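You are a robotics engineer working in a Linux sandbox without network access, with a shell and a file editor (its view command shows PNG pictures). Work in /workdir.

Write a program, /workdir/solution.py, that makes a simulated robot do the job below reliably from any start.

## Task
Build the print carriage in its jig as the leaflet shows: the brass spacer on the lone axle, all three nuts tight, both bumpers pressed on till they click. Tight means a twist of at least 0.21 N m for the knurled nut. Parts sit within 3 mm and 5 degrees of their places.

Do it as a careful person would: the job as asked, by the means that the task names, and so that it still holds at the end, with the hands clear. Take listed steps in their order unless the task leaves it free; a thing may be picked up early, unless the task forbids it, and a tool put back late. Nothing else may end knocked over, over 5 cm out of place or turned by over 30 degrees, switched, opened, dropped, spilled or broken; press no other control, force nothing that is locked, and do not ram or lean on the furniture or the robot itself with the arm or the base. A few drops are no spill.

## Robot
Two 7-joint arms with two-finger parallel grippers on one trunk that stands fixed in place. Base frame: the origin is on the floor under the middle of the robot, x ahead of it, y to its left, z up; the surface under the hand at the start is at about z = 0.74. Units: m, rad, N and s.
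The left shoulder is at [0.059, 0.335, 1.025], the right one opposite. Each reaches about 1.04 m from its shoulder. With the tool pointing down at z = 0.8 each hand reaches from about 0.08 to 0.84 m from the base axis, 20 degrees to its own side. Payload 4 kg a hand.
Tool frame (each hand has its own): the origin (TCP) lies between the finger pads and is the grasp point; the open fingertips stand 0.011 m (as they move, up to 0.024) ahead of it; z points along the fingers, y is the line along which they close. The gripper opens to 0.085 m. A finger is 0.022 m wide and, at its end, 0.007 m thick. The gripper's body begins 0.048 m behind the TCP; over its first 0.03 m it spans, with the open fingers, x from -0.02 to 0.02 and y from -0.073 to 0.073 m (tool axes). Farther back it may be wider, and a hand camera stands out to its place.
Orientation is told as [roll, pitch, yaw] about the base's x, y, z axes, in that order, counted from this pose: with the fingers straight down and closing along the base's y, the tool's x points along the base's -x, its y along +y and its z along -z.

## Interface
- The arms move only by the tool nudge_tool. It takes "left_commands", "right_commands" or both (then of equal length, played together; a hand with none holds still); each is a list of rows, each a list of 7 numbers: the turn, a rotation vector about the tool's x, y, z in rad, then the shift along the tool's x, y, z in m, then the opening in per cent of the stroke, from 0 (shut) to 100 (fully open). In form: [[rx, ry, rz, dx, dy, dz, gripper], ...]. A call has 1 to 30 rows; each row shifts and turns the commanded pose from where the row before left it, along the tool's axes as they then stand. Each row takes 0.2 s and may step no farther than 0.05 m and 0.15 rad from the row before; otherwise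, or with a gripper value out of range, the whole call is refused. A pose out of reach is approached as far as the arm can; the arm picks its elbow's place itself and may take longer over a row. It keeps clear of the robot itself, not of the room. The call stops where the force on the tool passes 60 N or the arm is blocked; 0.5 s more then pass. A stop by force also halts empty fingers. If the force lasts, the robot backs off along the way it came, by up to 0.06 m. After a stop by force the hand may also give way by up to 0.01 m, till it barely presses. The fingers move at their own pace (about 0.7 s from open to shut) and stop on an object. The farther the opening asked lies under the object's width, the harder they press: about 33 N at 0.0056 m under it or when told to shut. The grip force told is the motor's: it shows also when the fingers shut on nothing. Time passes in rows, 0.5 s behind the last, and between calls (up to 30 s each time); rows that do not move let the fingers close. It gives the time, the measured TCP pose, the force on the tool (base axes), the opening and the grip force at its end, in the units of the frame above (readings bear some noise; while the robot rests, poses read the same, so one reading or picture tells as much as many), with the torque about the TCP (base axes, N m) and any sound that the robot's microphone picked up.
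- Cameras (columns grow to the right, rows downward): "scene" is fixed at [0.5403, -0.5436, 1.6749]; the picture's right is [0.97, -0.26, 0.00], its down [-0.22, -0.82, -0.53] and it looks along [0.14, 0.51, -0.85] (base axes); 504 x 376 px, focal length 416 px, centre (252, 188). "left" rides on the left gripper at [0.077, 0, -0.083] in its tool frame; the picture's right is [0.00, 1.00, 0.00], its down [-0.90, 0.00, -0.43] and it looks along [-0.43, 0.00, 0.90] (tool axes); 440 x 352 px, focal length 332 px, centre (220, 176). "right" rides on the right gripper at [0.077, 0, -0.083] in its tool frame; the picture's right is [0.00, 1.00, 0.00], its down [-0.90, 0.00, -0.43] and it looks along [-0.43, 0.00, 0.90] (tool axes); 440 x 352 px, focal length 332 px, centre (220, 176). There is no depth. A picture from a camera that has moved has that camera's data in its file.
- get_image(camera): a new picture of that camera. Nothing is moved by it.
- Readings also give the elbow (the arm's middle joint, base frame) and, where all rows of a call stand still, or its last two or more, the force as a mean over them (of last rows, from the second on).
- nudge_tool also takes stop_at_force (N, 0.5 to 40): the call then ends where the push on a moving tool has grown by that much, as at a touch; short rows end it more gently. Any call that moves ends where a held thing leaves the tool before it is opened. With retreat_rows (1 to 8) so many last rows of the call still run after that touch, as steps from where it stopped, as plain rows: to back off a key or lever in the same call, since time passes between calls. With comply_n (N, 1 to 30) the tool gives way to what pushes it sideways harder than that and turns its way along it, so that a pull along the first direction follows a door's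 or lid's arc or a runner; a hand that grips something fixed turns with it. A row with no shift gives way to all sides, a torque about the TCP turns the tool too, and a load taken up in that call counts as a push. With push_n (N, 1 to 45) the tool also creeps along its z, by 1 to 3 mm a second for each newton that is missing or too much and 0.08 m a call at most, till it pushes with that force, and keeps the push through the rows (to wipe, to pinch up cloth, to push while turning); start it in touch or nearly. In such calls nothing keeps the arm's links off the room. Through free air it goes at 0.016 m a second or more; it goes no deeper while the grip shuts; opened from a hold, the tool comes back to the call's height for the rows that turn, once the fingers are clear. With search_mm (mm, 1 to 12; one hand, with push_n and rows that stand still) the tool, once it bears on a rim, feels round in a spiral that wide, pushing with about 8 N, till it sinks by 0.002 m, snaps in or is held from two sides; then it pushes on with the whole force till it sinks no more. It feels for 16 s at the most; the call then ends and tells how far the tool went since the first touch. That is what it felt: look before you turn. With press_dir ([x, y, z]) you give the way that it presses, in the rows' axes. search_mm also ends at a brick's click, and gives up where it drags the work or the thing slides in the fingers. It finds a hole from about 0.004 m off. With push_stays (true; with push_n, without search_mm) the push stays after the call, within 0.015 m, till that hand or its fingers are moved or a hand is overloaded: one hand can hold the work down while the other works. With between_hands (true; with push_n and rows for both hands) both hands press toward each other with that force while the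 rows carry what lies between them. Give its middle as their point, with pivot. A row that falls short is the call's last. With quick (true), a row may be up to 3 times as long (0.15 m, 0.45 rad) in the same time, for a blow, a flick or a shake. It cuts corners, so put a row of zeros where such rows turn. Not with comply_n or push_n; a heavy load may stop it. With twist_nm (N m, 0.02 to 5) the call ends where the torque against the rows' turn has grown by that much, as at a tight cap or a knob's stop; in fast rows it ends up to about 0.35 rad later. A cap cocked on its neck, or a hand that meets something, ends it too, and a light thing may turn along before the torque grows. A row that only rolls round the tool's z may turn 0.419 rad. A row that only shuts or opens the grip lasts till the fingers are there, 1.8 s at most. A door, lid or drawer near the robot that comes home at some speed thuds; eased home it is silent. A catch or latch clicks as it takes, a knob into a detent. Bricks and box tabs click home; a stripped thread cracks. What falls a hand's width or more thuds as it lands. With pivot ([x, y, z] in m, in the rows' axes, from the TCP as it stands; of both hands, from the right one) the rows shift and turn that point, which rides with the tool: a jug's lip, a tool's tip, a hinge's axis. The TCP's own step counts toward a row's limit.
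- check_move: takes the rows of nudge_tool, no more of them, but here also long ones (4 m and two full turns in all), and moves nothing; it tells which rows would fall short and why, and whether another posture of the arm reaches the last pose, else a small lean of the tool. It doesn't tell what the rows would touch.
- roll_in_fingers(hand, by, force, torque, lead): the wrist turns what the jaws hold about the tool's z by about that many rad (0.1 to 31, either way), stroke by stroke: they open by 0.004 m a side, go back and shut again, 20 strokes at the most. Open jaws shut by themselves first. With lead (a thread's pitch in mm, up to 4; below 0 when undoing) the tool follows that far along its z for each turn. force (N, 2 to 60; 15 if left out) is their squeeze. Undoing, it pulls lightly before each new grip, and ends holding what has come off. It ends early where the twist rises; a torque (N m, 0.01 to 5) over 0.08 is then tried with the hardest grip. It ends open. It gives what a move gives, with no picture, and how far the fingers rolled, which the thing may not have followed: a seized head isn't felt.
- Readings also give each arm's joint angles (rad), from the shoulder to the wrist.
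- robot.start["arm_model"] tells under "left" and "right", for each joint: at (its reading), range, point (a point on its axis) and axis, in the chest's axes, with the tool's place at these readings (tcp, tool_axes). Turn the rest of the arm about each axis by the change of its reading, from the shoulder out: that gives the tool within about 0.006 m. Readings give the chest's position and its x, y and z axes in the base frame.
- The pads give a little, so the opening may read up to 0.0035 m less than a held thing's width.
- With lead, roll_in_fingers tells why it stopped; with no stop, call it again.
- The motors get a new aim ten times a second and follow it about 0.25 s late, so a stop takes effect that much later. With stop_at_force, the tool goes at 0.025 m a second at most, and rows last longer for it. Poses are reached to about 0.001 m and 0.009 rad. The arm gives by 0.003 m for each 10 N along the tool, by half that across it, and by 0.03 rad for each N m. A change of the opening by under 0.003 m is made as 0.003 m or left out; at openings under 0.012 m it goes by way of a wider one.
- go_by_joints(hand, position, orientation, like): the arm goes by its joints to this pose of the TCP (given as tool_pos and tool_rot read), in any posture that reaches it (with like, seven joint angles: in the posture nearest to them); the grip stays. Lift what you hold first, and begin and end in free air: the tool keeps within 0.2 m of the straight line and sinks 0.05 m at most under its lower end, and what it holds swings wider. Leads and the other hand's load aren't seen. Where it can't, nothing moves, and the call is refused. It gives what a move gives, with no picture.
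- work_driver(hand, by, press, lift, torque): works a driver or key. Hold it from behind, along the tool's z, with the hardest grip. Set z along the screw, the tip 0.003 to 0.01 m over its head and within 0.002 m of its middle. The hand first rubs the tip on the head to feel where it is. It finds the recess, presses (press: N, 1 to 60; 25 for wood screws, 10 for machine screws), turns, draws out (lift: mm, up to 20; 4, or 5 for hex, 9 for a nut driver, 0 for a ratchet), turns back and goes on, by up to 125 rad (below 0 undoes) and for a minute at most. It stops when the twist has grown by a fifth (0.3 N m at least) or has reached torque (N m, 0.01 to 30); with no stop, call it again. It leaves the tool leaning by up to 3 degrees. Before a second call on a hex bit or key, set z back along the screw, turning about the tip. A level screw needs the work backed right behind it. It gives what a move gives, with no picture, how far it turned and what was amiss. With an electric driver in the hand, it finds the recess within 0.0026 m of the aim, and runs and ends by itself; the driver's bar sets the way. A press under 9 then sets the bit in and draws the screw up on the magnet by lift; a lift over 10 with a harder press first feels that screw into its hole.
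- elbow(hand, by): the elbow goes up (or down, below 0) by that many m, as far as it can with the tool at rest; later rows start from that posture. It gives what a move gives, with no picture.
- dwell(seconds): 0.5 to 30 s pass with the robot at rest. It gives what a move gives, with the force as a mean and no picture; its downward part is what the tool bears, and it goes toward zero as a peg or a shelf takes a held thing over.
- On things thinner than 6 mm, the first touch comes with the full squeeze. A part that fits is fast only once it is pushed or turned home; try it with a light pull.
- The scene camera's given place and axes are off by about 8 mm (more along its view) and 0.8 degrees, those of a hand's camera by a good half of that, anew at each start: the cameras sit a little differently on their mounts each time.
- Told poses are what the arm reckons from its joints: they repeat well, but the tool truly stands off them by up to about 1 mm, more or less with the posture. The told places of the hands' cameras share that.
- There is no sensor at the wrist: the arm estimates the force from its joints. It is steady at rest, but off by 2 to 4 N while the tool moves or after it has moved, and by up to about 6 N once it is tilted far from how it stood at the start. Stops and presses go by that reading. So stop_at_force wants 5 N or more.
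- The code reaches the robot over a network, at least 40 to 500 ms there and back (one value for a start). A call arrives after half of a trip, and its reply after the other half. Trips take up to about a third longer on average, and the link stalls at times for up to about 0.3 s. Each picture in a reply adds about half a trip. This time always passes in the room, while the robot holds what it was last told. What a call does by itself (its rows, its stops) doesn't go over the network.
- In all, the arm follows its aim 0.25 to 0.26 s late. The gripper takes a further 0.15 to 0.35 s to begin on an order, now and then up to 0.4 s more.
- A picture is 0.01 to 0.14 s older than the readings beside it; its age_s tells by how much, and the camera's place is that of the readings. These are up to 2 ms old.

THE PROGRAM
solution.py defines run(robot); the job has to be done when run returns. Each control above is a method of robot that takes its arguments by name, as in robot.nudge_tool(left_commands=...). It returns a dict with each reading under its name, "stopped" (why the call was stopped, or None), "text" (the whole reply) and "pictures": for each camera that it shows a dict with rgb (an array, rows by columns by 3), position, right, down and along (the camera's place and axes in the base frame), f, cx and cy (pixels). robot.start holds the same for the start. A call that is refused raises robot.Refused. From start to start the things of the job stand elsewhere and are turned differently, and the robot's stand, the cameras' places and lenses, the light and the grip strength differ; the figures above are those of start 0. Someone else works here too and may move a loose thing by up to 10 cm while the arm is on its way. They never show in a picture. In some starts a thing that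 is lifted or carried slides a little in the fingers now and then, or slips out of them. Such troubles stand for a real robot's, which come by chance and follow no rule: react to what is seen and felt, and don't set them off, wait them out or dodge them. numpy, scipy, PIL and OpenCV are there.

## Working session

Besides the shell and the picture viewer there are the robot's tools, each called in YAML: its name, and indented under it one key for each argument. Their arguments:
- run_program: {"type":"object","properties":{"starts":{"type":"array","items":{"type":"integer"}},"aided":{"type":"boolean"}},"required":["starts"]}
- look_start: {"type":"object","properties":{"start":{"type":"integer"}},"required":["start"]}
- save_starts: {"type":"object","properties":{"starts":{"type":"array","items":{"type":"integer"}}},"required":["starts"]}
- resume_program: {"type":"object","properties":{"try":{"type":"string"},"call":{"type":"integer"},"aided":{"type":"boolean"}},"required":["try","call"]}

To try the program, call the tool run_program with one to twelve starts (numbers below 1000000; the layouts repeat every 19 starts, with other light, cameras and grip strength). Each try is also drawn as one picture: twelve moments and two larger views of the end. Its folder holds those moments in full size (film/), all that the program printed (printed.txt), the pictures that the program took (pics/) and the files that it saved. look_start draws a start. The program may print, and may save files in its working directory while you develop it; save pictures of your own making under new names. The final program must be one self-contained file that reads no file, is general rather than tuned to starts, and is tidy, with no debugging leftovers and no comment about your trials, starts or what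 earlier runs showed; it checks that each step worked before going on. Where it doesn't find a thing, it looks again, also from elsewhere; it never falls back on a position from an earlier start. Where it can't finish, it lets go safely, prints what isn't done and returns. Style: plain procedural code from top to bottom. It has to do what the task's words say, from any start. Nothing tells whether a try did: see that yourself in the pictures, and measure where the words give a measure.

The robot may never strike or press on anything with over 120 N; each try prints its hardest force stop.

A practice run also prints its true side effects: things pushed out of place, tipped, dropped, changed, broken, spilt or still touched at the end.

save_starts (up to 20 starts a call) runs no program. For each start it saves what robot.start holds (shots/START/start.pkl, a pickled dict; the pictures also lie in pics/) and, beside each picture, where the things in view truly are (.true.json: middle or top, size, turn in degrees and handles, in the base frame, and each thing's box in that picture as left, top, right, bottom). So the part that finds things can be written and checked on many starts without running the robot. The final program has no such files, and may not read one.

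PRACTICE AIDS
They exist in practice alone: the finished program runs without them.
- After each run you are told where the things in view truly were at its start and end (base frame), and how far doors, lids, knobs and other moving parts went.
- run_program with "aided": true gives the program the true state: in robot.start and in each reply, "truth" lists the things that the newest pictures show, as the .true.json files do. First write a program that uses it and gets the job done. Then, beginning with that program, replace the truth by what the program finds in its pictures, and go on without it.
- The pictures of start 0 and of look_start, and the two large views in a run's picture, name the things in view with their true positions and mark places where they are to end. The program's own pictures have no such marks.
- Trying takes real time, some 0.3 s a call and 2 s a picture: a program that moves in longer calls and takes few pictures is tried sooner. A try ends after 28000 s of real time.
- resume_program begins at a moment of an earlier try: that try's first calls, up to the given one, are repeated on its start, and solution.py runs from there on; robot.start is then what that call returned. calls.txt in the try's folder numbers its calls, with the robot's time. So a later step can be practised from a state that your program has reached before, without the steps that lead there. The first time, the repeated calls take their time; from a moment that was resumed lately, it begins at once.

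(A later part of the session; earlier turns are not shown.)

```bash
cd /workdir && cat src/a_head.py src/b_vision.py
```

```text
"""Build the print carriage in its jig: spacers, wheels, bumpers, yoke, nuts.

A pose of a hand is [x, y, z, roll, pitch, yaw], as the robot reads it. A pose
of a thing is [x, y, z, yaw], with z at its underside. Things are found and
measured with the hand cameras, which are first calibrated on the carriage plate.
One arm works at a time, while the other is parked.
"""
import re
from itertools import product
from types import SimpleNamespace

import cv2
import numpy as np
from scipy import ndimage
from scipy.optimize import least_squares, linear_sum_assignment, minimize
from scipy.spatial import cKDTree
from scipy.spatial.transform import Rotation

TABLE = 0.74
TABLE_COLOUR = np.array([160.0, 132.0, 92.0])
PLATE_WARMTH = -0.8             # the blue plate is colder than this, and all that is grey is warmer

# The robot.
SIDE = {"left": 1, "right": -1}
SHOULDER = {hand: np.array([0.06, 0.33 * side, 1.0247]) for hand, side in SIDE.items()}
WRIST_TO_TCP = 0.3095
REACH = (0.26, 0.724)           # from the shoulder to the wrist
TWIST_RANGE = (0.2, 5.2)        # of the yaw, outward from the arm's heading
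FINGERS_DOWN = np.diag([-1.0, 1.0, -1.0])
CAMERA_PLACE = np.array([0.077, 0.0, -0.083])
CAMERA_AXES = np.array([[0.0, -0.903, -0.4296], [1.0, 0.0, 0.0], [0.0, -0.4296, 0.903]])
STROKE = 0.085
PARK_JOINTS = [-0.6, 0.15, -0.4, 1.95, 0.1, 1.05, 2.2]
TIPPING = np.array([0.63, 0.63 - np.pi / 2])     # two leans, a quarter turn apart, that clear the table
NUT_STROKE = 3.5                # rad, half to each side of the twist below
NUT_TWIST = 2.4
STILL = [0.0] * 6
MAP_CELL = 0.004

# The plate in its own frame: z from its top face, x away from the lone axle.
PLATE_TOP = 0.764
PLATE_HALF = (0.0617, 0.0996)
JIG_HALF = (0.077, 0.1345)
JIG_BASE = -0.018
QUARTERS = [(1, 1), (1, -1), (-1, 1), (-1, -1)]
CLAMPS = [((0.0585 * x, 0.097 * y), (0.0125, 0.012)) for x, y in QUARTERS]      # middle and half sizes
BOLTS = [(0.060 * x, 0.124 * y) for x, y in QUARTERS]
AXLES = [(-0.036, 0.0), (0.034, 0.058), (0.034, -0.058)]
PEGS = [(-0.036, 0.078), (-0.036, -0.078)]
SCREWS = [(-0.050, 0.040), (-0.050, -0.040), (0.0451, 0.018), (0.0451, -0.018)]
AXLE_TOP = 0.051
PEG_TOP = 0.0107
NUT_TRAVEL = 0.0073             # from the top of the thread until the nut is tight
PITCH = 0.00125
NUT_TORQUE = 0.38               # well over the 0.21 N m asked for, as the arm reads a twist roughly

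# The parts: width in the fingers, height, how far over the underside the fingertips stay.
WIDTH = {"brass spacer": 0.023, "round spacer": 0.021, "wheel": 0.044,
         "bumper": 0.023, "yoke": 0.028, "nut": 0.028}
HEIGHT = {"brass spacer": 0.012, "round spacer": 0.012, "wheel": 0.015,
          "bumper": 0.020, "yoke": 0.010, "nut": 0.018}
WAIST = {kind: 0.013 if kind == "nut" else height / 2 for kind, height in HEIGHT.items()}
TIP_GAP = {"brass spacer": 0.002, "round spacer": 0.002, "wheel": 0.002,
           "bumper": 0.005, "yoke": 0.002, "nut": 0.005}
COLOUR_RING = {"brass spacer": ("yellow", 7, 11), "round spacer": ("steel", 7, 10), "wheel": ("grey", 16, 20),
               "bumper": ("orange", 0, 9), "yoke": ("yellow", 0, 12), "nut": ("steel", 6, 13)}      # radii in mm
LEAST_TRUST = {"brass spacer": 0.5, "round spacer": 0.7, "wheel": 0.4, "bumper": 0.85, "yoke": 0.0, "nut": 0.82}
ONE_WAY_UP = ("bumper", "nut")
HEXAGON = [(0.0133 * np.cos(angle), 0.0133 * np.sin(angle)) for angle in np.radians(range(30, 360, 60))]
YOKE_CORNERS = [(0.048, -0.074), (0.048, 0.074), (0.020, 0.074), (0.020, 0.014),
                (-0.052, 0.014), (-0.052, -0.014), (0.020, -0.014), (0.020, -0.074)]
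YOKE_HOLDS = [*[(x, 0.0, 0.0) for x in (0.004, -0.018, -0.04)],
              *[(0.034, y, np.pi / 2) for y in (-0.062, -0.046, -0.03, 0.03, 0.046, 0.062)]]     # x, y and turn

# The round parts as convex pieces, and the marks on their ends, each told by heights and radii.
PROFILE = {"brass spacer": [[(0.0005, 0.0133), (0.0115, 0.0133)]], "round spacer": [[(0, 0.0105), (0.012, 0.0105)]],
           "wheel": [[(0.001, 0.022), (0.014, 0.022)]], "bumper": [[(0, 0.0115), (0.016, 0.0115), (0.02, 0.008)]],
           "nut": [[(0, 0.0078), (0.008, 0.0078)], [(0.008, 0.014), (0.018, 0.014)]]}
END_MARKS = {"brass spacer": [(0, 0.0065), (0.012, 0.0065)], "round spacer": [(0, 0.007), (0.012, 0.007)],
             "wheel": [(0, 0.014), (0.015, 0.014)], "bumper": [(0, 0.005)], "yoke": [],
             "nut": [(0, 0.005), (0.018, 0.004)]}

# The leaflet's steps: the part, and its seats on the plate.
STEPS = [("brass spacer", [(*AXLES[0], 0.0)]),
         ("round spacer", [(*axle, 0.0) for axle in AXLES[1:]]),
         ("wheel", [(*axle, 0.012) for axle in AXLES]),
         ("bumper", [(*peg, 0.0) for peg in PEGS]),
         ("yoke", [(0.0, 0.0, 0.031)]),
         ("nut", [(*axle, 0.041) for axle in AXLES])]

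# Layers of a picture in which edges are measured, and the eyes that an edge shows to.
# An edge in the layer HUE may rise or fall: a grey part stands before a warm or a blue ground.
STEEL, YELLOW, ORANGE, BLUE, HUE = range(5)
ANY_SIDE, FROM_BEHIND, FROM_FRONT = 0, 1, -1


# ---------------------------------------------------------------- geometry

def turned(points, yaw):
    """Points or vectors (x, y, z) turned about the vertical."""
    return np.asarray(points) @ Rotation.from_euler("z", yaw).as_matrix().T


def placed(points, pose):
    """Points of a thing's own frame in the base frame."""
    return turned(points, pose[3]) + pose[:3]


def relative(points, pose):
    """Points of the base frame in a thing's own frame."""
    return turned(np.asarray(points) - pose[:3], -pose[3])


def wrapped(angle, period=2 * np.pi):
    return (angle + period / 2) % period - period / 2


def raised(pose, height):
    return pose + height * np.eye(len(pose))[2]


def at_height(eye, points, z):
    """Where the rays from an eye through the points pass a height."""
    return eye + (points - eye) * (z - eye[2]) / (points[..., 2:] - eye[2])


def box_distance(points, half_x, half_y):
    return np.linalg.norm(np.maximum(abs(points[..., :2]) - [half_x, half_y], 0), axis=-1)


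# ---------------------------------------------------------------- outlines
# An outline has one row for each edge point: the point, the direction in which
# its layer falls off, the layer, and the side from which the edge is seen.

def ring(centre, z, radius, falls, layer, side=ANY_SIDE, count=28):
    angle = np.arange(count) * 2 * np.pi / count
    outward = np.c_[np.cos(angle), np.sin(angle), np.zeros(count)]
    return np.c_[np.r_[centre, z] + radius * outward, falls * outward, np.tile([layer, side], (count, 1))]


def polygon(corners, z, layer, side):
    rows = []
    for a, b in zip(np.array(corners), np.roll(corners, -1, axis=0)):
        length = np.linalg.norm(b - a)
        along = (b - a) / length
        for share in np.linspace(0.0025, length - 0.0025, max(5, int(length / 0.005))):
            rows.append([*(a + share * along), z, along[1], -along[0], 0, layer, side])
    return np.array(rows)


def outline(kind):
    middle = (0.0, 0.0)
    if kind == "plate":
        x, y = PLATE_HALF
        return np.vstack([polygon([(x, -y), (x, y), (-x, y), (-x, -y)], -0.001, BLUE, FROM_BEHIND),
                          *[ring(screw, 0.0007, 0.004, -1, BLUE, count=16) for screw in SCREWS],
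                          *[ring(axle, AXLE_TOP, 0.003, 1, STEEL, count=16) for axle in AXLES],
                          *[ring(peg, PEG_TOP, 0.0043, 1, STEEL, count=16) for peg in PEGS]])
    top = HEIGHT[kind]
    if kind == "yoke":
        return np.vstack([polygon(YOKE_CORNERS, top, YELLOW, FROM_BEHIND),
                          polygon(YOKE_CORNERS, 0.0005, YELLOW, FROM_FRONT),
                          *[ring(axle, top, 0.0045, -1, YELLOW, FROM_BEHIND) for axle in AXLES]])
    if kind == "bumper":
        return np.vstack([ring(middle, 0.0165, 0.011, 1, ORANGE, FROM_BEHIND, 48),
                          ring(middle, 0.0, 0.0113, 1, ORANGE, FROM_FRONT, 48)])
    if kind == "brass spacer":
        return np.vstack([ring(middle, top, 0.0067, -1, YELLOW), ring(middle, top, 0.0116, 1, YELLOW, FROM_BEHIND)])
    if kind == "wheel":
        return np.vstack([ring(middle, top, 0.0097, -1, ORANGE), ring(middle, top, 0.0119, 1, ORANGE),
                          ring(middle, top, 0.0073, -1, STEEL), ring(middle, top, 0.0142, 1, STEEL),
                          ring(middle, top - 0.002, 0.0218, 1, HUE, FROM_BEHIND, 48),
                          ring(middle, 0.002, 0.0218, 1, HUE, FROM_FRONT)])
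    if kind == "round spacer":
        return np.vstack([ring(middle, top, 0.0069, -1, STEEL), ring(middle, top, 0.0102, 1, STEEL, FROM_FRONT),
                          ring(middle, top, 0.0104, 1, HUE, FROM_BEHIND, 48)])
    return np.vstack([ring(middle, top, 0.004, -1, STEEL), ring(middle, top - 0.001, 0.0135, 1, HUE, FROM_BEHIND, 48)])


# ---------------------------------------------------------------- pictures

def tint(rgb):
    """How much warmer and redder than the table the pixels are, and how bright against it."""
    level = np.log((np.maximum(rgb, 0) + 6) / (TABLE_COLOUR + 6))
    return level[..., 0] - level[..., 2], level[..., 0] - level[..., 1], np.exp(level[..., 1])


def table_colour(pictures, guess):
    """The table's colour in these pictures, found from a guess at it."""
    pixels = np.vstack([cv2.blur(picture["rgb"], (5, 5))[::4, ::4].reshape(-1, 3) for picture in pictures])
    for tolerance in (0.15, 0.12, 0.1):
        warmth, redness, brightness = tint(pixels * (TABLE_COLOUR / guess))
        alike = (abs(warmth) < tolerance) & (abs(redness) < tolerance) & (brightness > 0.45)
        if alike.mean() > 0.08:
            guess = np.median(pixels[alike], axis=0)
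    return guess


def make_view(picture, colour, mount, opening=STROKE):
    """A picture balanced on the table's colour, with its edge layers and its camera."""
    rgb = (picture["rgb"] * (TABLE_COLOUR / table_colour([picture], colour))).astype(np.float32)
    rgb = cv2.GaussianBlur(rgb, (0, 0), 0.7)
    red, green, blue = rgb.transpose(2, 0, 1)
    axes = Rotation.from_matrix(np.array([picture["right"], picture["down"], picture["along"]]).T).as_matrix()
    tool_axes = axes @ CAMERA_AXES.T
    layers = np.stack([rgb.min(axis=2), 0.9 * green - 1.3 * blue, red - green, blue - red, blue - red])
    view = SimpleNamespace(rgb=rgb, layers=layers,
                           focus=picture["f"], centre=np.array([picture["cx"], picture["cy"]]) - 0.5,
                           told_eye=np.array(picture["position"]), told_axes=axes, opening=opening,
                           tool_axes=tool_axes, tcp=picture["position"] - tool_axes @ CAMERA_PLACE)
    return mounted(view, mount)


def mounted(view, mount):
    """The view with its camera shifted and turned on the mount."""
    eye = view.told_eye + view.told_axes @ mount[:3]
    axes = view.told_axes @ Rotation.from_rotvec(mount[3:]).as_matrix()
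    return SimpleNamespace(**{**vars(view), "eye": eye, "axes": axes})


def project(view, points):
    seen = (points - view.eye) @ view.axes
    return view.centre + view.focus * seen[..., :2] / np.maximum(seen[..., 2:], 1e-3)


def tip_lead(opening):
    """How far the fingertips stand ahead of the TCP."""
    return np.interp(opening, [0.021, 0.030, 0.044, 0.051, 0.070, STROKE], [0.024, 0.0236, 0.022, 0.0206, 0.016, 0.0107])


def in_sight(view, points):
    """Whether the points are inside the picture and not behind a finger."""
    pixel = project(view, points)
    seen = ((pixel > 1) & (pixel < np.array(view.rgb.shape[1::-1]) - 2)).all(axis=-1)
    eye = (view.eye - view.tcp) @ view.tool_axes
    ray = (points - view.eye) @ view.tool_axes
    for x in (0.013, 0.004, -0.004, -0.013):
        share = (x - eye[0]) / np.minimum(ray[..., 0], -1e-6)
        y, z = eye[1] + share * ray[..., 1], eye[2] + share * ray[..., 2]
        seen &= (share > 1) | (abs(y) < view.opening / 2 - 0.002) | (z > tip_lead(view.opening) + 0.002)
    return seen


def grid(centre, half, cell):
    """A square of level points round a centre, with rows along x and columns along y."""
    steps = np.arange(-half, half + cell / 2, cell)
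    return np.stack(np.meshgrid(steps, steps, [0.0], indexing="ij"), axis=-1)[:, :, 0] + centre


def colour_masks(rgb):
    warmth, redness, brightness = tint(rgb)
    return {"table": (abs(warmth) < 0.2) & (brightness > 0.4),
            "steel": (warmth < -0.24) & (warmth > PLATE_WARMTH) & (brightness > 0.45),
            "grey": (warmth < -0.15) & (warmth > PLATE_WARMTH),
            "yellow": (warmth > 0.3) & (redness < 0.35),
            "orange": (warmth > 0.4) & (redness >= 0.35),
            "blue": warmth < PLATE_WARMTH,
            "dim": rgb.max(axis=-1) < 85,
            "dark": brightness < 0.28}


def colours(view, points):
    """Masks over a grid of points: what is in sight there, and what it looks like."""
    rgb = cv2.remap(view.rgb, project(view, points).astype(np.float32), None, cv2.INTER_LINEAR)
    seen = in_sight(view, points)
    return {"seen": seen, **{name: mask & seen for name, mask in colour_masks(rgb).items()}}


def colour_share(view, pose, z, radius, colour):
    """How much of a circle round a thing's axis has this colour."""
    return colours(view, placed(ring((0, 0), z, radius, 0, 0)[None, :, :3], pose))[colour].mean()


# ---------------------------------------------------------------- measuring

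def sample(view, pixels, layer):
    layer = np.broadcast_to(layer, pixels.shape[:-1])
    return ndimage.map_coordinates(view.layers, [layer, pixels[..., 1], pixels[..., 0]], order=1, mode="nearest")


def contrast(view, before, after, layer):
    fall = sample(view, before, layer) - sample(view, after, layer)
    return np.where(layer == HUE, abs(fall), fall)


def facing(view, edges, pose):
    """The rows of an outline that this view can show."""
    points, falls = placed(edges[:, :3], pose), turned(edges[:, 3:6], pose[3])
    shown = edges[:, 7] * np.sum((points - view.eye) * falls, axis=1) >= 0
    return edges[shown & in_sight(view, points)]


def best_shift(view, edges, pose, shifts):
    """Of the given shifts of a pose, the one that lays the outline best on the picture."""
    points = placed(edges[:, :3], pose) + shifts[:, None]
    step = 0.0012 * turned(edges[:, 3:6], pose[3])
    fall = contrast(view, project(view, points - step), project(view, points + step), edges[:, 6])
    return shifts[np.clip(fall, -20, 45).sum(axis=1).argmax()]


def measure_edges(view, edges, pose, span):
    """The edge points that show within a span of the outline: own place, pixel and normal."""
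    points, falls = placed(edges[:, :3], pose), turned(edges[:, 3:6], pose[3])
    track = project(view, points[:, None] + np.linspace(-span, span, 25)[:, None] * falls[:, None])
    along = project(view, points + 1e-4 * np.cross([0, 0, 1], falls)) - project(view, points)
    normal = along[:, ::-1] * [1, -1] / np.linalg.norm(along, axis=1, keepdims=True)
    normal *= np.sign(np.sum(normal * (track[:, -1] - track[:, 0]), axis=1))[:, None]
    fall = contrast(view, track - normal[:, None], track + normal[:, None], edges[:, 6:7])
    row, peak = np.arange(len(edges)), fall.argmax(axis=1)
    near = np.linalg.norm(track - track[row, peak][:, None], axis=2) < 2.5
    weight = np.maximum(fall - 0.6 * fall[row, peak][:, None], 0) * near + 1e-9
    pixel = (weight[..., None] * track).sum(axis=1) / weight.sum(axis=1)[:, None]
    found = (fall[row, peak] > 9) & (peak > 0) & (peak < 24)
    return edges[found, :3], pixel[found], normal[found]


def misfit(view, measured, pose):
    points, pixel, normal = measured
    return np.sum((project(view, placed(points, pose)) - pixel) * normal, axis=1)


def solve(errors, start):
    return least_squares(errors, start, loss="cauchy", f_scale=0.5, x_scale=0.001, max_nfev=25).x


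def locate(view, kind, guess, within, doubt=(0.01, 0.01, 1e-5, 0.1)):
    """A thing's pose near a guess, and the share of its outline that bears it out."""
    edges = facing(view, outline(kind), guess)
    if len(edges) < 16:
        return np.array(guess), 0.0
    pose = guess + np.r_[best_shift(view, edges, guess, grid(0.0, within, 0.001).reshape(-1, 3)), 0]
    for span in (0.004 if kind == "yoke" else 0.002, 0.002, 0.0015):
        measured = measure_edges(view, edges, pose, span)
        start = pose
        pose = solve(lambda new: np.r_[misfit(view, measured, new), 0.3 * (new - start) / doubt], start)
    return pose, np.sum(abs(misfit(view, measured, pose)) < 1.0) / len(edges)


def calibrate(views, plate):
    """The camera's mount and the plate's pose, from several views of the plate."""
    shifts = np.vstack([grid([0, 0, z], 0.02, 0.002).reshape(-1, 3) for z in (-0.01, -0.005, 0, 0.005, 0.01)])
    measures = []
    for view in views:
        edges = facing(view, outline("plate"), plate)
        pose = plate + np.r_[best_shift(view, edges[edges[:, 6] == BLUE], plate, shifts), 0]
        pose, _ = locate(view, "plate", pose, 0.002, (0.01, 0.01, 0.01, 0.1))
        measures.append(measure_edges(view, facing(view, outline("plate"), pose), pose, 0.002))

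    def errors(values):
        misfits = [misfit(mounted(view, values[:6]), measured, plate + np.insert(values[6:], 2, 0))
                   for view, measured in zip(views, measures)]
        return np.r_[np.concatenate(misfits), values[3:6] * 300]

    values = least_squares(errors, np.zeros(9), loss="soft_l1", x_scale=0.001).x
    for span in (0.002, 0.0015):
        pose = plate + np.insert(values[6:], 2, 0)
        edges = [facing(mounted(view, values[:6]), outline("plate"), pose) for view in views]
        measures = [measure_edges(mounted(view, values[:6]), rows, pose, span) for view, rows in zip(views, edges)]
        values = solve(errors, values)
    share = np.sum(abs(errors(values)) < 1.0) / sum(map(len, edges))
    return values[:6], plate + np.insert(values[6:], 2, 0), share


# ---------------------------------------------------------------- finding

def ground_grid(view, z, half, cell):
    """A grid of points at a height, round the place that the camera looks at."""
    return grid(at_height(view.eye, view.eye + view.axes[:, 2], z), half, cell)


def spot_plate(view):
    """The plate's pose if the whole of it shows, else None. The screws tell its ends apart."""
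    points = ground_grid(view, PLATE_TOP, 0.5, 0.002)
    blue = ndimage.binary_opening(colours(view, points)["blue"], iterations=2)
    labels, count = ndimage.label(blue)
    for label in range(1, count + 1):
        cells = (points[labels == label][:, :2] * 1000).astype(np.float32)
        (x, y), sides, angle = cv2.minAreaRect(cells)
        if np.allclose(sorted(sides), 2000 * np.array(PLATE_HALF) + 12, atol=22) and 4 * len(cells) > 0.7 * np.prod(sides):
            yaw = np.radians(angle) + (0 if sides[0] < sides[1] else np.pi / 2)
            fits = [locate(view, "plate", np.array([x / 1000, y / 1000, PLATE_TOP, wrapped(yaw + turn)]),
                           0.008, (0.01, 0.01, 0.01, 0.1)) for turn in (0, np.pi)]
            return max(fits, key=lambda fit: fit[1])[0] * [1, 1, 0, 1] + [0, 0, PLATE_TOP, 0]
    return None


def ring_mean(mask, inner, outer):
    radius = np.hypot(*np.mgrid[-outer:outer + 1, -outer:outer + 1])
    kernel = ((radius >= inner) & (radius <= outer)).astype(np.float32)
    return cv2.filter2D(mask.astype(np.float32), -1, kernel / kernel.sum(), borderType=cv2.BORDER_CONSTANT)


def spot_round_parts(view, points, masks):
    """Guesses at the round parts: a ring of the part's colour with bare table round it."""
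    for kind, clear in (("brass spacer", 17), ("round spacer", 13), ("wheel", 26), ("bumper", 17), ("nut", 18)):
        colour, inner, outer = COLOUR_RING[kind]
        own, bare = ring_mean(masks[colour], inner, outer), ring_mean(masks["table"], clear, clear + 4)
        score = cv2.GaussianBlur(own + 0.3 * bare, (0, 0), 2.5)
        peaks = (own > 0.6) & (bare > 0.45) & (score == cv2.dilate(score, np.ones((13, 13), np.uint8)))
        for point in points[peaks]:
            x, y, _ = at_height(view.eye, point, TABLE + HEIGHT[kind] * (0.5 if kind == "bumper" else 1.0))
            yield kind, np.array([x, y, TABLE, 0.0])


def yoke_distance(points):
    """How far points of the yoke's own frame lie outside it, seen from above."""
    return np.minimum(box_distance(points - [0.034, 0, 0], 0.014, 0.074),
                      box_distance(points - [-0.016, 0, 0], 0.036, 0.014))


def spot_yoke(view, points, masks):
    """Guesses at the yoke: a large yellow patch, and the turn that covers most of it."""
    labels, count = ndimage.label(masks["yellow"])
    areas = np.bincount(labels.ravel())
    for label in np.flatnonzero((areas > 2500) & (areas < 9000)):
        patch = at_height(view.eye, points[labels == label][::5], TABLE + 0.005)
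        middle = np.r_[patch.mean(axis=0)[:2], TABLE]
        poses = [np.r_[middle - turned([0.0176, 0, 0], yaw), yaw] for yaw in np.radians(np.arange(-180, 180, 2))]
        yield "yoke", min(poses, key=lambda pose: yoke_distance(relative(patch, pose)).sum())


def hexagon_yaw(view, pose):
    """The turn of the brass spacer at which its silhouette covers the most brass."""
    brass = np.clip(view.layers[YELLOW], 0, 30) - 15
    corners = [(*corner, z) for corner in HEXAGON for z in (0.001, 0.010)]

    def cover(yaw):
        hull = cv2.convexHull((16 * project(view, placed(corners, np.r_[pose[:3], yaw]))).astype(np.int32))
        return np.sum(brass * cv2.fillConvexPoly(np.zeros(brass.shape, np.uint8), hull, 255, cv2.LINE_AA, 4))

    return max(np.radians(np.arange(-30, 30, 3)), key=cover)


def standing_part(kind, pose, trust):
    return SimpleNamespace(kind=kind, pose=pose, trust=trust, tilt=None)


def spot_parts(view, expected):
    """The parts that stand on the table in this view, each with its kind, pose and trust."""
    points = ground_grid(view, TABLE + 0.015, 0.3, 0.001)
    masks = colours(view, points)
    guesses = [(kind, guess, LEAST_TRUST[kind])
               for kind, guess in [*spot_round_parts(view, points, masks), *spot_yoke(view, points, masks)]]
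    guesses += [(part.kind, part.pose, 0.83 if part.kind in ONE_WAY_UP else 0.6) for part in expected]
    fits = []
    for kind, guess, least in guesses:
        pose, trust = locate(view, kind, guess, 0.006)
        if kind == "brass spacer":
            pose[3] = hexagon_yaw(view, pose)
        upside_down = kind == "bumper" and colour_share(view, pose, HEIGHT[kind], 0.002, "dark") > 0.3
        if trust > least and not upside_down:
            fits.append(standing_part(kind, pose, trust))
    parts = []
    for fit in sorted(fits, key=lambda fit: -fit.trust):
        if all(np.linalg.norm((fit.pose - part.pose)[:2]) > 0.02 for part in parts):
            parts.append(fit)
    return parts
```

```bash
cd /workdir && cat src/bb_fallen.py src/c_motion.py src/d_looking.py
```

```text
# ---------------------------------------------------------------- fallen parts

def solid(kind):
    """A part as convex pieces, each a set of points about the part's middle."""
    if kind == "yoke":
        pieces = [[(*YOKE_CORNERS[corner], z) for corner in corners for z in (0, HEIGHT[kind])]
                  for corners in ((0, 1, 2, 7), (3, 4, 5, 6))]
    else:
        pieces = [np.vstack([ring((0, 0), z, radius, 0, 0, count=6 if kind == "brass spacer" else 20)[:, :3]
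                             for z, radius in piece]) for piece in PROFILE[kind]]
    return [np.array(piece) - [0, 0, HEIGHT[kind] / 2] for piece in pieces]


def resting_tilts(kind):
    """The tilts at which a part comes to rest on the level. A nut may also lie on the rims of its hub and head."""
    return np.radians({"yoke": [0], "nut": [0, 48, 90, 180]}.get(kind, [0, 90, 180]))


def block(centre, half, *heights):
    return np.array([(*(np.array(half) * quarter + centre), z) for quarter in QUARTERS for z in heights])


def post(centre, radius, *heights):
    return np.vstack([ring(centre, z, radius, 0, 0)[:, :3] for z in heights])


def filled(shape, pieces):
    """The share of each pixel that convex pieces cover. A piece is a set of points, as column and row."""
    canvas = np.zeros(shape[:2], np.uint8)
    for piece in pieces:
        if abs(piece).max() < 5000:
            cv2.fillConvexPoly(canvas, cv2.convexHull(np.int32(16 * piece)), 255, cv2.LINE_AA, 4)
    return canvas / np.float32(255)


def stands_out(view, face):
    """Where a picture differs from the smooth, evenly shaded grey of a face."""
    if not face.any():
        return face
    terms = np.dstack([*np.indices(face.shape), np.ones(face.shape)])
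    warmth, _, brightness = tint(view.rgb)
    level, plain = np.log(brightness), face
    for tolerance in (0.4, 0.25, 0.25):
        even = abs(level - terms @ np.linalg.lstsq(terms[plain], level[plain], rcond=None)[0]) < tolerance
        plain = face & even
    rough = face & (ndimage.gaussian_gradient_magnitude(level, 1.0) > 0.035)
    return ~even | ndimage.binary_closing(rough, iterations=3) | (abs(warmth - np.median(warmth[face])) > 0.15)


def strangeness(state, view):
    """For each pixel: 1 if it differs from what is known to be there, below 0 if it agrees, 0 if it cannot be told."""
    masks = colour_masks(view.rgb)
    verdict, bright = np.where(masks["table"], -1.0, 1.0), masks["yellow"] | masks["orange"]

    def covered(pieces, pose=state.jig):
        return filled(verdict.shape, [project(view, placed(piece, pose)) for piece in pieces])

    def top_face(pieces, pose=state.jig):
        top = covered([piece[piece[:, 2] == piece[:, 2].max()] for piece in pieces], pose) == 1
        return ndimage.binary_erosion(top, iterations=3, border_value=1)

    def paint(cover, strange, plain=0.0):
        verdict[cover] = np.where(strange, 1.0, plain)[cover]

    def paint_slab(pieces, pose, strange, plain):
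        paint(ndimage.binary_dilation(covered(pieces, pose) > 0, iterations=3), bright)
        paint(top_face(pieces, pose), strange, plain)

    base, plate = block(0, JIG_HALF, TABLE - PLATE_TOP, JIG_BASE), block(0, PLATE_HALF, JIG_BASE, 0)
    fittings = [*[block(middle, np.add(half, 0.002), JIG_BASE, 0) for middle, half in CLAMPS],
                *[post(bolt, 0.009, JIG_BASE, -0.012) for bolt in BOLTS]]
    rim = top_face([base]) & ~ndimage.binary_dilation(covered([plate, *fittings]) > 0, iterations=3)
    paint_slab([base], state.jig, stands_out(view, rim), -0.6)
    paint(covered(fittings) > 0, bright)
    paint_slab([plate], state.jig, ~masks["blue"], -1.0)
    paint(covered([*[post(screw, 0.0055, 0) for screw in SCREWS], *[post(peg, 0.006, 0, PEG_TOP) for peg in PEGS],
                   *[post(axle, 0.0075, 0, 0.03) for axle in AXLES]]) > 0, bright)
    for part in sorted(state.parts + state.fitted, key=lambda part: part.pose[2]):
        middle = raised(part.pose, HEIGHT[part.kind] / 2)
        if part.kind == "yoke":
            paint_slab(solid("yoke"), middle, ~masks["yellow"] & ~masks["table"], -1.0)
            verdict[ndimage.binary_dilation(covered(solid("yoke"), middle) > 0, iterations=5) & masks["yellow"]] = -1.0
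            paint(covered([post(axle, 0.006, HEIGHT["yoke"]) for axle in AXLES], part.pose) > 0, masks["orange"])
        else:
            other = bright & ~masks["yellow" if part.kind == "brass spacer" else "orange"]
            paint(covered([1.15 * piece for piece in solid(part.kind)], middle) > 0, other)
    paint(covered([post(axle, 0.0055, 0.03, AXLE_TOP) for axle in AXLES]) > 0, masks["orange"])
    return verdict


def with_evidence(state, view, kind):
    """The view, with how much each pixel speaks for the body of a stray part, and for a mark on its end."""
    masks, verdict = colour_masks(view.rgb), strangeness(state, view)
    colour = COLOUR_RING[kind][0]
    fitting = masks[colour] | masks["dim"] if colour in ("yellow", "orange") else ~(masks["yellow"] | masks["orange"])
    body = np.where((verdict > 0) & fitting, 1.0, np.minimum(verdict, -0.15))
    if kind == "wheel":
        mark = np.select([(masks["steel"] | masks["orange"]) & (verdict > 0), masks["dim"]], [2.0, -0.3], 0.2)
    else:
        mark = np.where(masks["dark"], 2.0, 0.0 if "spacer" in kind else -1.0)
    return SimpleNamespace(**vars(view), evidence=np.float32(np.dstack([body, mark])))


def evidence_at(view, points):
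    """The evidence for a body and for a mark, over a grid of points."""
    both = cv2.remap(view.evidence, project(view, points).astype(np.float32), None, cv2.INTER_LINEAR)
    return both.transpose(2, 0, 1) * in_sight(view, points)


def spot_patches(view, kind):
    """The places just over the table where a strange patch shows that is about as large as the part."""
    points = ground_grid(view, TABLE + 0.012, 0.3, 0.001)
    strange = evidence_at(view, points)[0] > 0
    radius = round(400 * WIDTH[kind])
    own = cv2.GaussianBlur(ring_mean(strange, 0, radius), (0, 0), 3)
    around = ring_mean(strange, 2 * radius + 6, 2 * radius + 10)
    return points[(own > 0.3) & (around < 0.4) & (own == cv2.dilate(own, np.ones((31, 31), np.uint8)))]


def triangulate(views, size, guess):
    """The point near a guess at which all views show the most of a stray part."""
    best = (-np.inf, guess)
    for height in np.arange(TABLE + 0.005, PLATE_TOP + 0.07, 0.003):
        points = grid([*guess[:2], height], 1.5 * size, size / 20)
        shares = [cv2.GaussianBlur(np.float32(evidence_at(view, points)[0] > 0), (0, 0), 6) for view in views]
        score = np.prod(np.add(shares, 0.02), axis=0) * np.exp(-np.sum(((points - guess)[..., :2] / (2 * size)) ** 2, axis=-1))
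        best = max(best, (score.max(), points.reshape(-1, 3)[score.argmax()]), key=lambda pair: pair[0])
    return best[1]


def shadow(eye, pieces, points):
    """The share of each cell of a grid that convex pieces hide from an eye."""
    corner, cell = points[0, 0], points[1, 0, 0] - points[0, 0, 0]
    return filled(points.shape, [(at_height(eye, piece, corner[2]) - corner)[:, 1::-1] / cell for piece in pieces])


def sunk(points, jig):
    """How deep points reach into the table, the jig's base or the plate."""
    x, y, z = relative(points, jig).T
    depths = [np.min([half_x - abs(x), half_y - abs(y), top - z], axis=0)
              for (half_x, half_y), top in ((JIG_HALF, JIG_BASE), (PLATE_HALF, 0.0))]
    return np.max([TABLE - points[:, 2], *depths])


def fit_fallen(views, jig, kind, guess):
    """The middle and the axes of a part that may lie any way near a guess, and the trust in them."""
    pieces = solid(kind)
    corners = np.vstack(pieces)
    size = np.ptp(corners)
    start = triangulate(views, size, guess)
    points = grid(start, 1.1 * size, size / 45)
    maps = [evidence_at(view, points) for view in views]
    marks = [post((0, 0), radius, z - HEIGHT[kind] / 2) for z, radius in END_MARKS[kind]]
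    area = sum(shadow(view.eye, [piece + start for piece in pieces], points).sum() for view in views)

    def unpack(values, attitude):
        return start + 0.004 * values[:3], (Rotation.from_rotvec(0.25 * values[3:]) * attitude).as_matrix()

    def agreement(middle, axes):
        gain = 0.0
        for view, (for_body, for_mark) in zip(views, maps):
            body = shadow(view.eye, [piece @ axes.T + middle for piece in pieces], points)
            shown = [mark for mark in marks if mark[0, 2] * ((view.eye - middle) @ axes[:, 2] - mark[0, 2]) > 0]
            mark = shadow(view.eye, [mark @ axes.T + middle for mark in shown], points)
            gain += np.sum((body - mark) * for_body + mark * for_mark)
        askew = min(0.25, *abs(np.arccos(axes[2, 2].clip(-1, 1)) - resting_tilts(kind)))
        return gain / area - 100 * max(sunk(corners @ axes.T + middle, jig) - 0.001, 0) - 0.08 * askew

    def improve(values, attitude, tries):
        result = minimize(lambda new: -agreement(*unpack(new, attitude)), values, method="Nelder-Mead",
                          options={"initial_simplex": values + np.eye(7, 6), "maxfev": tries})
        return result.fun, result.x, attitude

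    angles = [(tilt, turn) for tilt in resting_tilts(kind)
              for turn in np.arange(8 if kind == "yoke" or np.sin(tilt) > 0.1 else 1) * np.pi / 4]
    fits = [improve(np.zeros(6), Rotation.from_euler("yz", pair), 150) for pair in angles]
    fits = [improve(values, attitude, 300) for _, values, attitude in sorted(fits, key=lambda fit: fit[0])[:4]]
    misfit, values, attitude = min(fits, key=lambda fit: fit[0])
    middle, axes = unpack(values, attitude)
    spill = 0.0
    for view, (for_body, _) in zip(views, maps):
        body = shadow(view.eye, [piece @ axes.T + middle for piece in pieces], points) > 0
        fringe = ndimage.binary_dilation(body, iterations=10) & ~ndimage.binary_dilation(body, iterations=2)
        spill += np.maximum(for_body[fringe], 0).sum()
    return middle, axes, -misfit - spill / area


# ---------------------------------------------------------------- the arms

def hand_axes(pose):
    return Rotation.from_euler("xyz", pose[3:]).as_matrix() @ FINGERS_DOWN


def spun(pose, angle):
    """The pose of a hand that is turned back about its own axis."""
    axes = hand_axes(pose) @ Rotation.from_euler("z", -angle).as_matrix()
    return np.r_[pose[:3], Rotation.from_matrix(axes @ FINGERS_DOWN).as_euler("xyz")]


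def heading(hand, point):
    """The direction in which a point lies from the shoulder."""
    x, y = point[:2] - SHOULDER[hand][:2]
    return np.arctan2(y, x)


def twist(hand, pose):
    """How far the hand is turned outward from its arm's heading."""
    middle = np.mean(TWIST_RANGE)
    return middle + wrapped(SIDE[hand] * (pose[5] - heading(hand, pose)) - middle)


def hand_at(hand, point, turn, lean=0.0):
    """The pose of a hand at a point with this twist, and with its fingers tipped forward by the lean."""
    return np.r_[point[:3], 0.0, -lean, heading(hand, point) + SIDE[hand] * turn]


def within_reach(hand, pose):
    """The pose, shifted on the level as far as the arm's length asks."""
    arm = pose[:3] - WRIST_TO_TCP * hand_axes(pose)[:, 2] - SHOULDER[hand]
    radius = np.linalg.norm(arm[:2])
    allowed = np.clip(radius, REACH[0], np.sqrt(REACH[1] ** 2 - arm[2] ** 2))
    return pose + np.r_[arm[:2] * (allowed / radius - 1), 0, 0, 0, 0]


def reaches(hand, pose):
    return (TWIST_RANGE[0] <= twist(hand, pose) <= TWIST_RANGE[1] and SIDE[hand] * heading(hand, pose) > -0.95
            and np.allclose(within_reach(hand, pose), pose))


def measured(state, hand):
    return np.r_[state.reply[hand + "_tool_pos"], state.reply[hand + "_tool_rot"]]


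def width(state, hand):
    return state.reply[hand + "_width"]


def still_held(state, hand):
    return state.held is not None and width(state, hand) > state.held.span - 0.008


def nudge(state, hand, rows, **options):
    """Play rows with the present opening. Returns why the call was stopped, if it was."""
    rows = [[*map(float, row), 100 * state.opening[hand] / STROKE] for row in rows]
    state.reply = state.robot.nudge_tool(**{hand + "_commands": rows}, **options)
    for sound in re.findall(r"\b(snap|click|pop)\b", "".join(re.findall(r"heard:.*", state.reply["text"]))):
        state.clicked = sound != "pop"
    if state.reply["stopped"] or "push_n" in options:
        state.aim[hand] = measured(state, hand)
    return state.reply["stopped"]


def set_opening(state, hand, opening):
    state.opening[hand] = float(min(opening, STROKE))
    nudge(state, hand, [STILL])


def follow(state, hand, path, step=0.04, **options):
    """Go along a path of poses in even rows. Returns why the hand was stopped, if it was."""
    path = np.array([state.aim[hand], *path])
    path[:, 5] = np.unwrap(path[:, 5])
    change = abs(np.diff(path, axis=0))
    effort = np.maximum(np.linalg.norm(change[:, :3], axis=1) / step, change[:, 3:].sum(axis=1) / 0.14)
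    effort = np.r_[0, np.cumsum(effort)]
    marks = np.linspace(0, effort[-1], int(effort[-1]) + 2)
    poses = np.transpose([np.interp(marks, effort, column) for column in path.T])
    rows = [np.r_[Rotation.from_matrix(hand_axes(a).T @ hand_axes(b)).as_rotvec(), (b - a)[:3] @ hand_axes(a)]
            for a, b in zip(poses, poses[1:])] + [STILL]
    for first in range(0, len(rows), 30):
        stopped = nudge(state, hand, rows[first:first + 30], **options)
        if stopped:
            return stopped
    state.aim[hand] = path[-1]
    return None


def move(state, hand, *path, step=0.04):
    """Go along a path through free air."""
    stopped = follow(state, hand, path, step)
    if stopped:
        raise RuntimeError(f"the {hand} hand was stopped on its way: {stopped}")
    if state.held and not still_held(state, hand):
        raise RuntimeError(f"the {state.held.kind} is no longer in the fingers")
    if np.linalg.norm((measured(state, hand) - path[-1])[:3]) > 0.012:
        state.aim[hand] = measured(state, hand)
        raise RuntimeError(f"the {hand} hand fell short of its goal")


def lower(state, hand, height, step=0.002):
    """Go straight down to a height, or until something is touched. Returns whether it was."""
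    goal = raised(state.aim[hand], height - state.aim[hand][2])
    return bool(follow(state, hand, [goal], step, stop_at_force=7))


def jig_points(state):
    """Points on top of the jig, the plate and the parts fitted so far."""
    faces = [((0, 0), JIG_HALF, JIG_BASE), ((0, 0), PLATE_HALF, 0.0), *[(*clamp, 0.0) for clamp in CLAMPS]]
    faces = [[(x + dx, y + dy, z) for dx in np.linspace(-half_x, half_x, int(half_x / 0.003) + 2)
              for dy in np.linspace(-half_y, half_y, int(half_y / 0.003) + 2)] for (x, y), (half_x, half_y), z in faces]
    posts = [*[post(axle, 0.006, 0.01, 0.02, 0.03) for axle in AXLES], *[post(axle, 0.004, 0.04, AXLE_TOP) for axle in AXLES],
             *[post(peg, 0.005, PEG_TOP) for peg in PEGS], *[post(bolt, 0.005, -0.012) for bolt in BOLTS]]
    return np.vstack([placed(np.vstack(faces + posts), state.jig),
                      *[placed(outline(part.kind)[:, :3], part.pose) for part in state.fitted]])


def at_safe_height(state, hand, poses):
    """The poses, raised clear of the loose parts and the jig. A load is carried no higher than it has to be."""
    points, held = jig_points(state), state.held
    for pose in poses:
        overhang = 0.25 * abs(pose[4])
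        if held:
            overhang += 0.1 if held.kind == "yoke" else WIDTH[held.kind] / 2 + 0.018
            gaps = np.maximum(np.linalg.norm((points - pose[:3])[:, :2], axis=1) - overhang, 0)
            height = max(np.max(points[:, 2] + 0.012 - 1.2 * gaps), TABLE + 0.036) + held.offset[2]
        else:
            gap = box_distance(relative(pose[:3], state.jig), *PLATE_HALF) - overhang
            height = np.interp(gap, [0.035, 0.075], [PLATE_TOP + 0.102, TABLE + 0.065])
        yield within_reach(hand, raised(pose, max(height - pose[2], 0)))


def rise(state, hand):
    """Go up from a touch, and take the pose as it is then measured."""
    follow(state, hand, at_safe_height(state, hand, [state.aim[hand]]), 0.012)
    state.aim[hand] = measured(state, hand)


def drawn_back(state, hand, pose):
    """The pose, drawn toward the shoulder until it is no longer behind the jig, where the leaflet stands."""
    arm = pose[:2] - SHOULDER[hand][:2]
    return pose - np.r_[arm * max(pose[0] - state.jig[0] - 0.04, 0) / arm[0], 0, 0, 0, 0]


def travel(state, hand, goal):
    """Go up, over to the goal and down. The hand turns only on the near side of the jig."""
    start = state.aim[hand]
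    corners = [start, drawn_back(state, hand, start), drawn_back(state, hand, goal), goal]
    corners = [np.r_[pose[:3], twist(hand, pose), -pose[4]] for pose in corners]
    points = np.vstack([np.linspace(a, b, 40) for a, b in zip(corners, corners[1:])])
    path = list(at_safe_height(state, hand, [hand_at(hand, point, *point[3:]) for point in points]))
    if path[0][2] > start[2] + 0.002:
        move(state, hand, path[0], step=0.02)
    move(state, hand, *path, step=0.03 if state.held else 0.045)
    if path[-1][2] > goal[2] + 0.001:
        move(state, hand, goal, step=0.015)


def park_pose(hand):
    return hand_at(hand, np.array([0.38, 0.45 * SIDE[hand], 1.0]), 0.6)


def settle(state, hand):
    """Bring the arm by its joints into its parking posture, from which its pose is known exactly."""
    pose = park_pose(hand)
    state.reply = state.robot.go_by_joints(hand=hand, position=pose[:3].tolist(),
                                           orientation=pose[3:].tolist(), like=PARK_JOINTS)
    state.aim[hand] = pose


def park(state, hand):
    if not np.array_equal(state.aim[hand], park_pose(hand)):
        travel(state, hand, park_pose(hand))
        settle(state, hand)


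# ---------------------------------------------------------------- looking round

def take_picture(state, camera):
    return state.robot.get_image(camera=camera)["pictures"][camera]


def look(state, hand):
    return make_view(take_picture(state, hand), state.colour[hand], state.mount[hand], width(state, hand))


def pictures_from(state, hand, poses):
    pictures = []
    for pose in poses:
        travel(state, hand, within_reach(hand, pose))
        pictures.append(take_picture(state, hand))
    return pictures


def find_plate(state):
    """The plate's rough pose, from the scene camera or else from a hand held high."""
    plate = spot_plate(make_view(state.robot.start["pictures"]["scene"], TABLE_COLOUR, np.zeros(6), np.inf))
    for hand, side in SIDE.items():
        for x, y in ((0.42, 0.05), (0.54, 0.05), (0.54, 0.25), (0.42, 0.25)):
            if plate is None:
                move(state, hand, hand_at(hand, np.array([x, side * y, 1.08]), 0.3))
                plate = spot_plate(make_view(take_picture(state, hand), TABLE_COLOUR, np.zeros(6)))
        move(state, hand, park_pose(hand))
    if plate is None:
        raise RuntimeError("the carriage plate is nowhere to be seen")
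    return plate


def survey_poses(state, hand, scatter=0.0):
    """Poses from which a hand sees its side of the table; with scatter, other ones each time."""
    poses = []
    for x, y, lean in ((-0.17, 0.38, 0.0), (0.06, 0.40, 0.15), (0.06, 0.22, 0.15), (0.06, 0.04, 0.15),
                       (-0.17, 0.04, 0.0), (-0.17, 0.21, 0.0)):
        back, aside, turn, tip = scatter * state.dice.uniform([0, -0.08, 0, -0.1], [0.06, 0.08, 0.6, 0.3])
        point = np.array([state.jig[0] + x - back, state.jig[1] / 2 + SIDE[hand] * (y + aside), TABLE + 0.24])
        poses.append(hand_at(hand, point, 0.25 + turn, lean + tip))
    return poses


def calibration_poses(state, hand):
    """Poses that show the plate from both its ends, from two heights and with the hand turned."""
    return [hand_at(hand, placed([x, SIDE[hand] * y, z], state.jig), turn)
            for x, y, z, turn in ((-0.02, 0.05, 0.16, 0.3), (-0.02, -0.04, 0.11, 0.3), (0, 0, 0.125, 1.8), (0, 0, 0.125, 3.2))]


def part_distance(part, points):
    """How far points lie outside a part, seen from above."""
    points = relative(points, part.pose)
    if part.kind == "yoke":
        return yoke_distance(points)
    return np.linalg.norm(points[..., :2], axis=-1) - WIDTH[part.kind] / 2


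def plausible(state, part):
    """Whether a part can stand as it was seen: beside the jig, and not where taking it has failed twice."""
    room = 0.0 if part.kind == "yoke" else WIDTH[part.kind] / 2 - 0.003
    return (box_distance(relative(part.pose[:3], state.jig), *JIG_HALF) > room
            and sum(np.linalg.norm((part.pose[:3] - place)[:2]) < 0.012 for place in state.failures) < 2
            and not (part.kind == "yoke" and any(other.kind == "yoke" for other in state.fitted)))


def take_note(state, view, *expected):
    """Bring the list of loose parts and the map of the open table up to date. Returns the parts seen."""
    bare = ndimage.binary_opening(colours(view, state.ground)["table"], iterations=2)
    state.open_table |= bare
    state.parts = [part for part in state.parts if bare[part_distance(part, state.ground) <= 0].mean() < 0.7]
    seen = [part for part in spot_parts(view, expected) if plausible(state, part)]
    for new in seen:
        alike = [old for old in state.parts
                 if old.kind == new.kind == "yoke" or np.linalg.norm((old.pose - new.pose)[:2]) < 0.018]
        if new.trust > 0.6 or all(new.trust > old.trust for old in alike):
            state.parts = [old for old in state.parts if not any(old is other for other in alike)] + [new]
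        if new.trust > 0.6 or new.kind != "yoke":
            state.open_table |= part_distance(new, state.ground) < 0.012
    return seen


def get_bearings(state, hand):
    """Calibrate a hand's camera on the plate, and note what lies on its side of the table."""
    pictures = pictures_from(state, hand, survey_poses(state, hand))
    state.colour[hand] = table_colour(pictures, TABLE_COLOUR)
    for _ in range(3):
        close_ups = pictures_from(state, hand, calibration_poses(state, hand))
        views = [make_view(picture, state.colour[hand], np.zeros(6)) for picture in close_ups]
        guesses = [state.jig, *[pose for pose in map(spot_plate, views) if pose is not None][:1]]
        fits = [calibrate(views, np.r_[guess[:3], wrapped(guess[3] + turn)]) for guess in guesses for turn in (0, np.pi)]
        state.mount[hand], state.jig, share = max(fits, key=lambda fit: fit[2])
        if share > 0.7:
            break
    else:
        raise RuntimeError(f"the {hand} camera does not make out the plate")
    state.plate[hand] = state.jig
    for picture in pictures + close_ups:
        take_note(state, make_view(picture, state.colour[hand], state.mount[hand]))
    state.open_table |= box_distance(relative(state.ground, state.jig), *JIG_HALF) < 0.012
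    park(state, hand)


def parts_of(state, kind):
    return [part for part in state.parts if part.kind == kind]


def over_table(state, point):
    """Whether a point lies over the open table or the jig, or in a small gap of their map."""
    known = ndimage.binary_closing(state.open_table, iterations=10)
    return known[np.linalg.norm((state.ground - point)[..., :2], axis=-1) < 0.009].all()


def strays(state, view, kind):
    """The places on the open table or the jig where a fallen part of this kind may lie, the likeliest first."""
    places = []
    for patch in spot_patches(with_evidence(state, view, kind), kind):
        on_plate = at_height(view.eye, patch, PLATE_TOP + 0.025)
        places.append(on_plate if box_distance(relative(on_plate, state.jig), *PLATE_HALF) < 0.005 else patch)
    origin = view.tcp if state.missed is None else state.missed
    places = [place for place in places if over_table(state, place)
              and min(np.linalg.norm((place - shoulder)[:2]) for shoulder in SHOULDER.values()) < 0.92]
    return sorted(places, key=lambda place: np.linalg.norm(place - origin))
```

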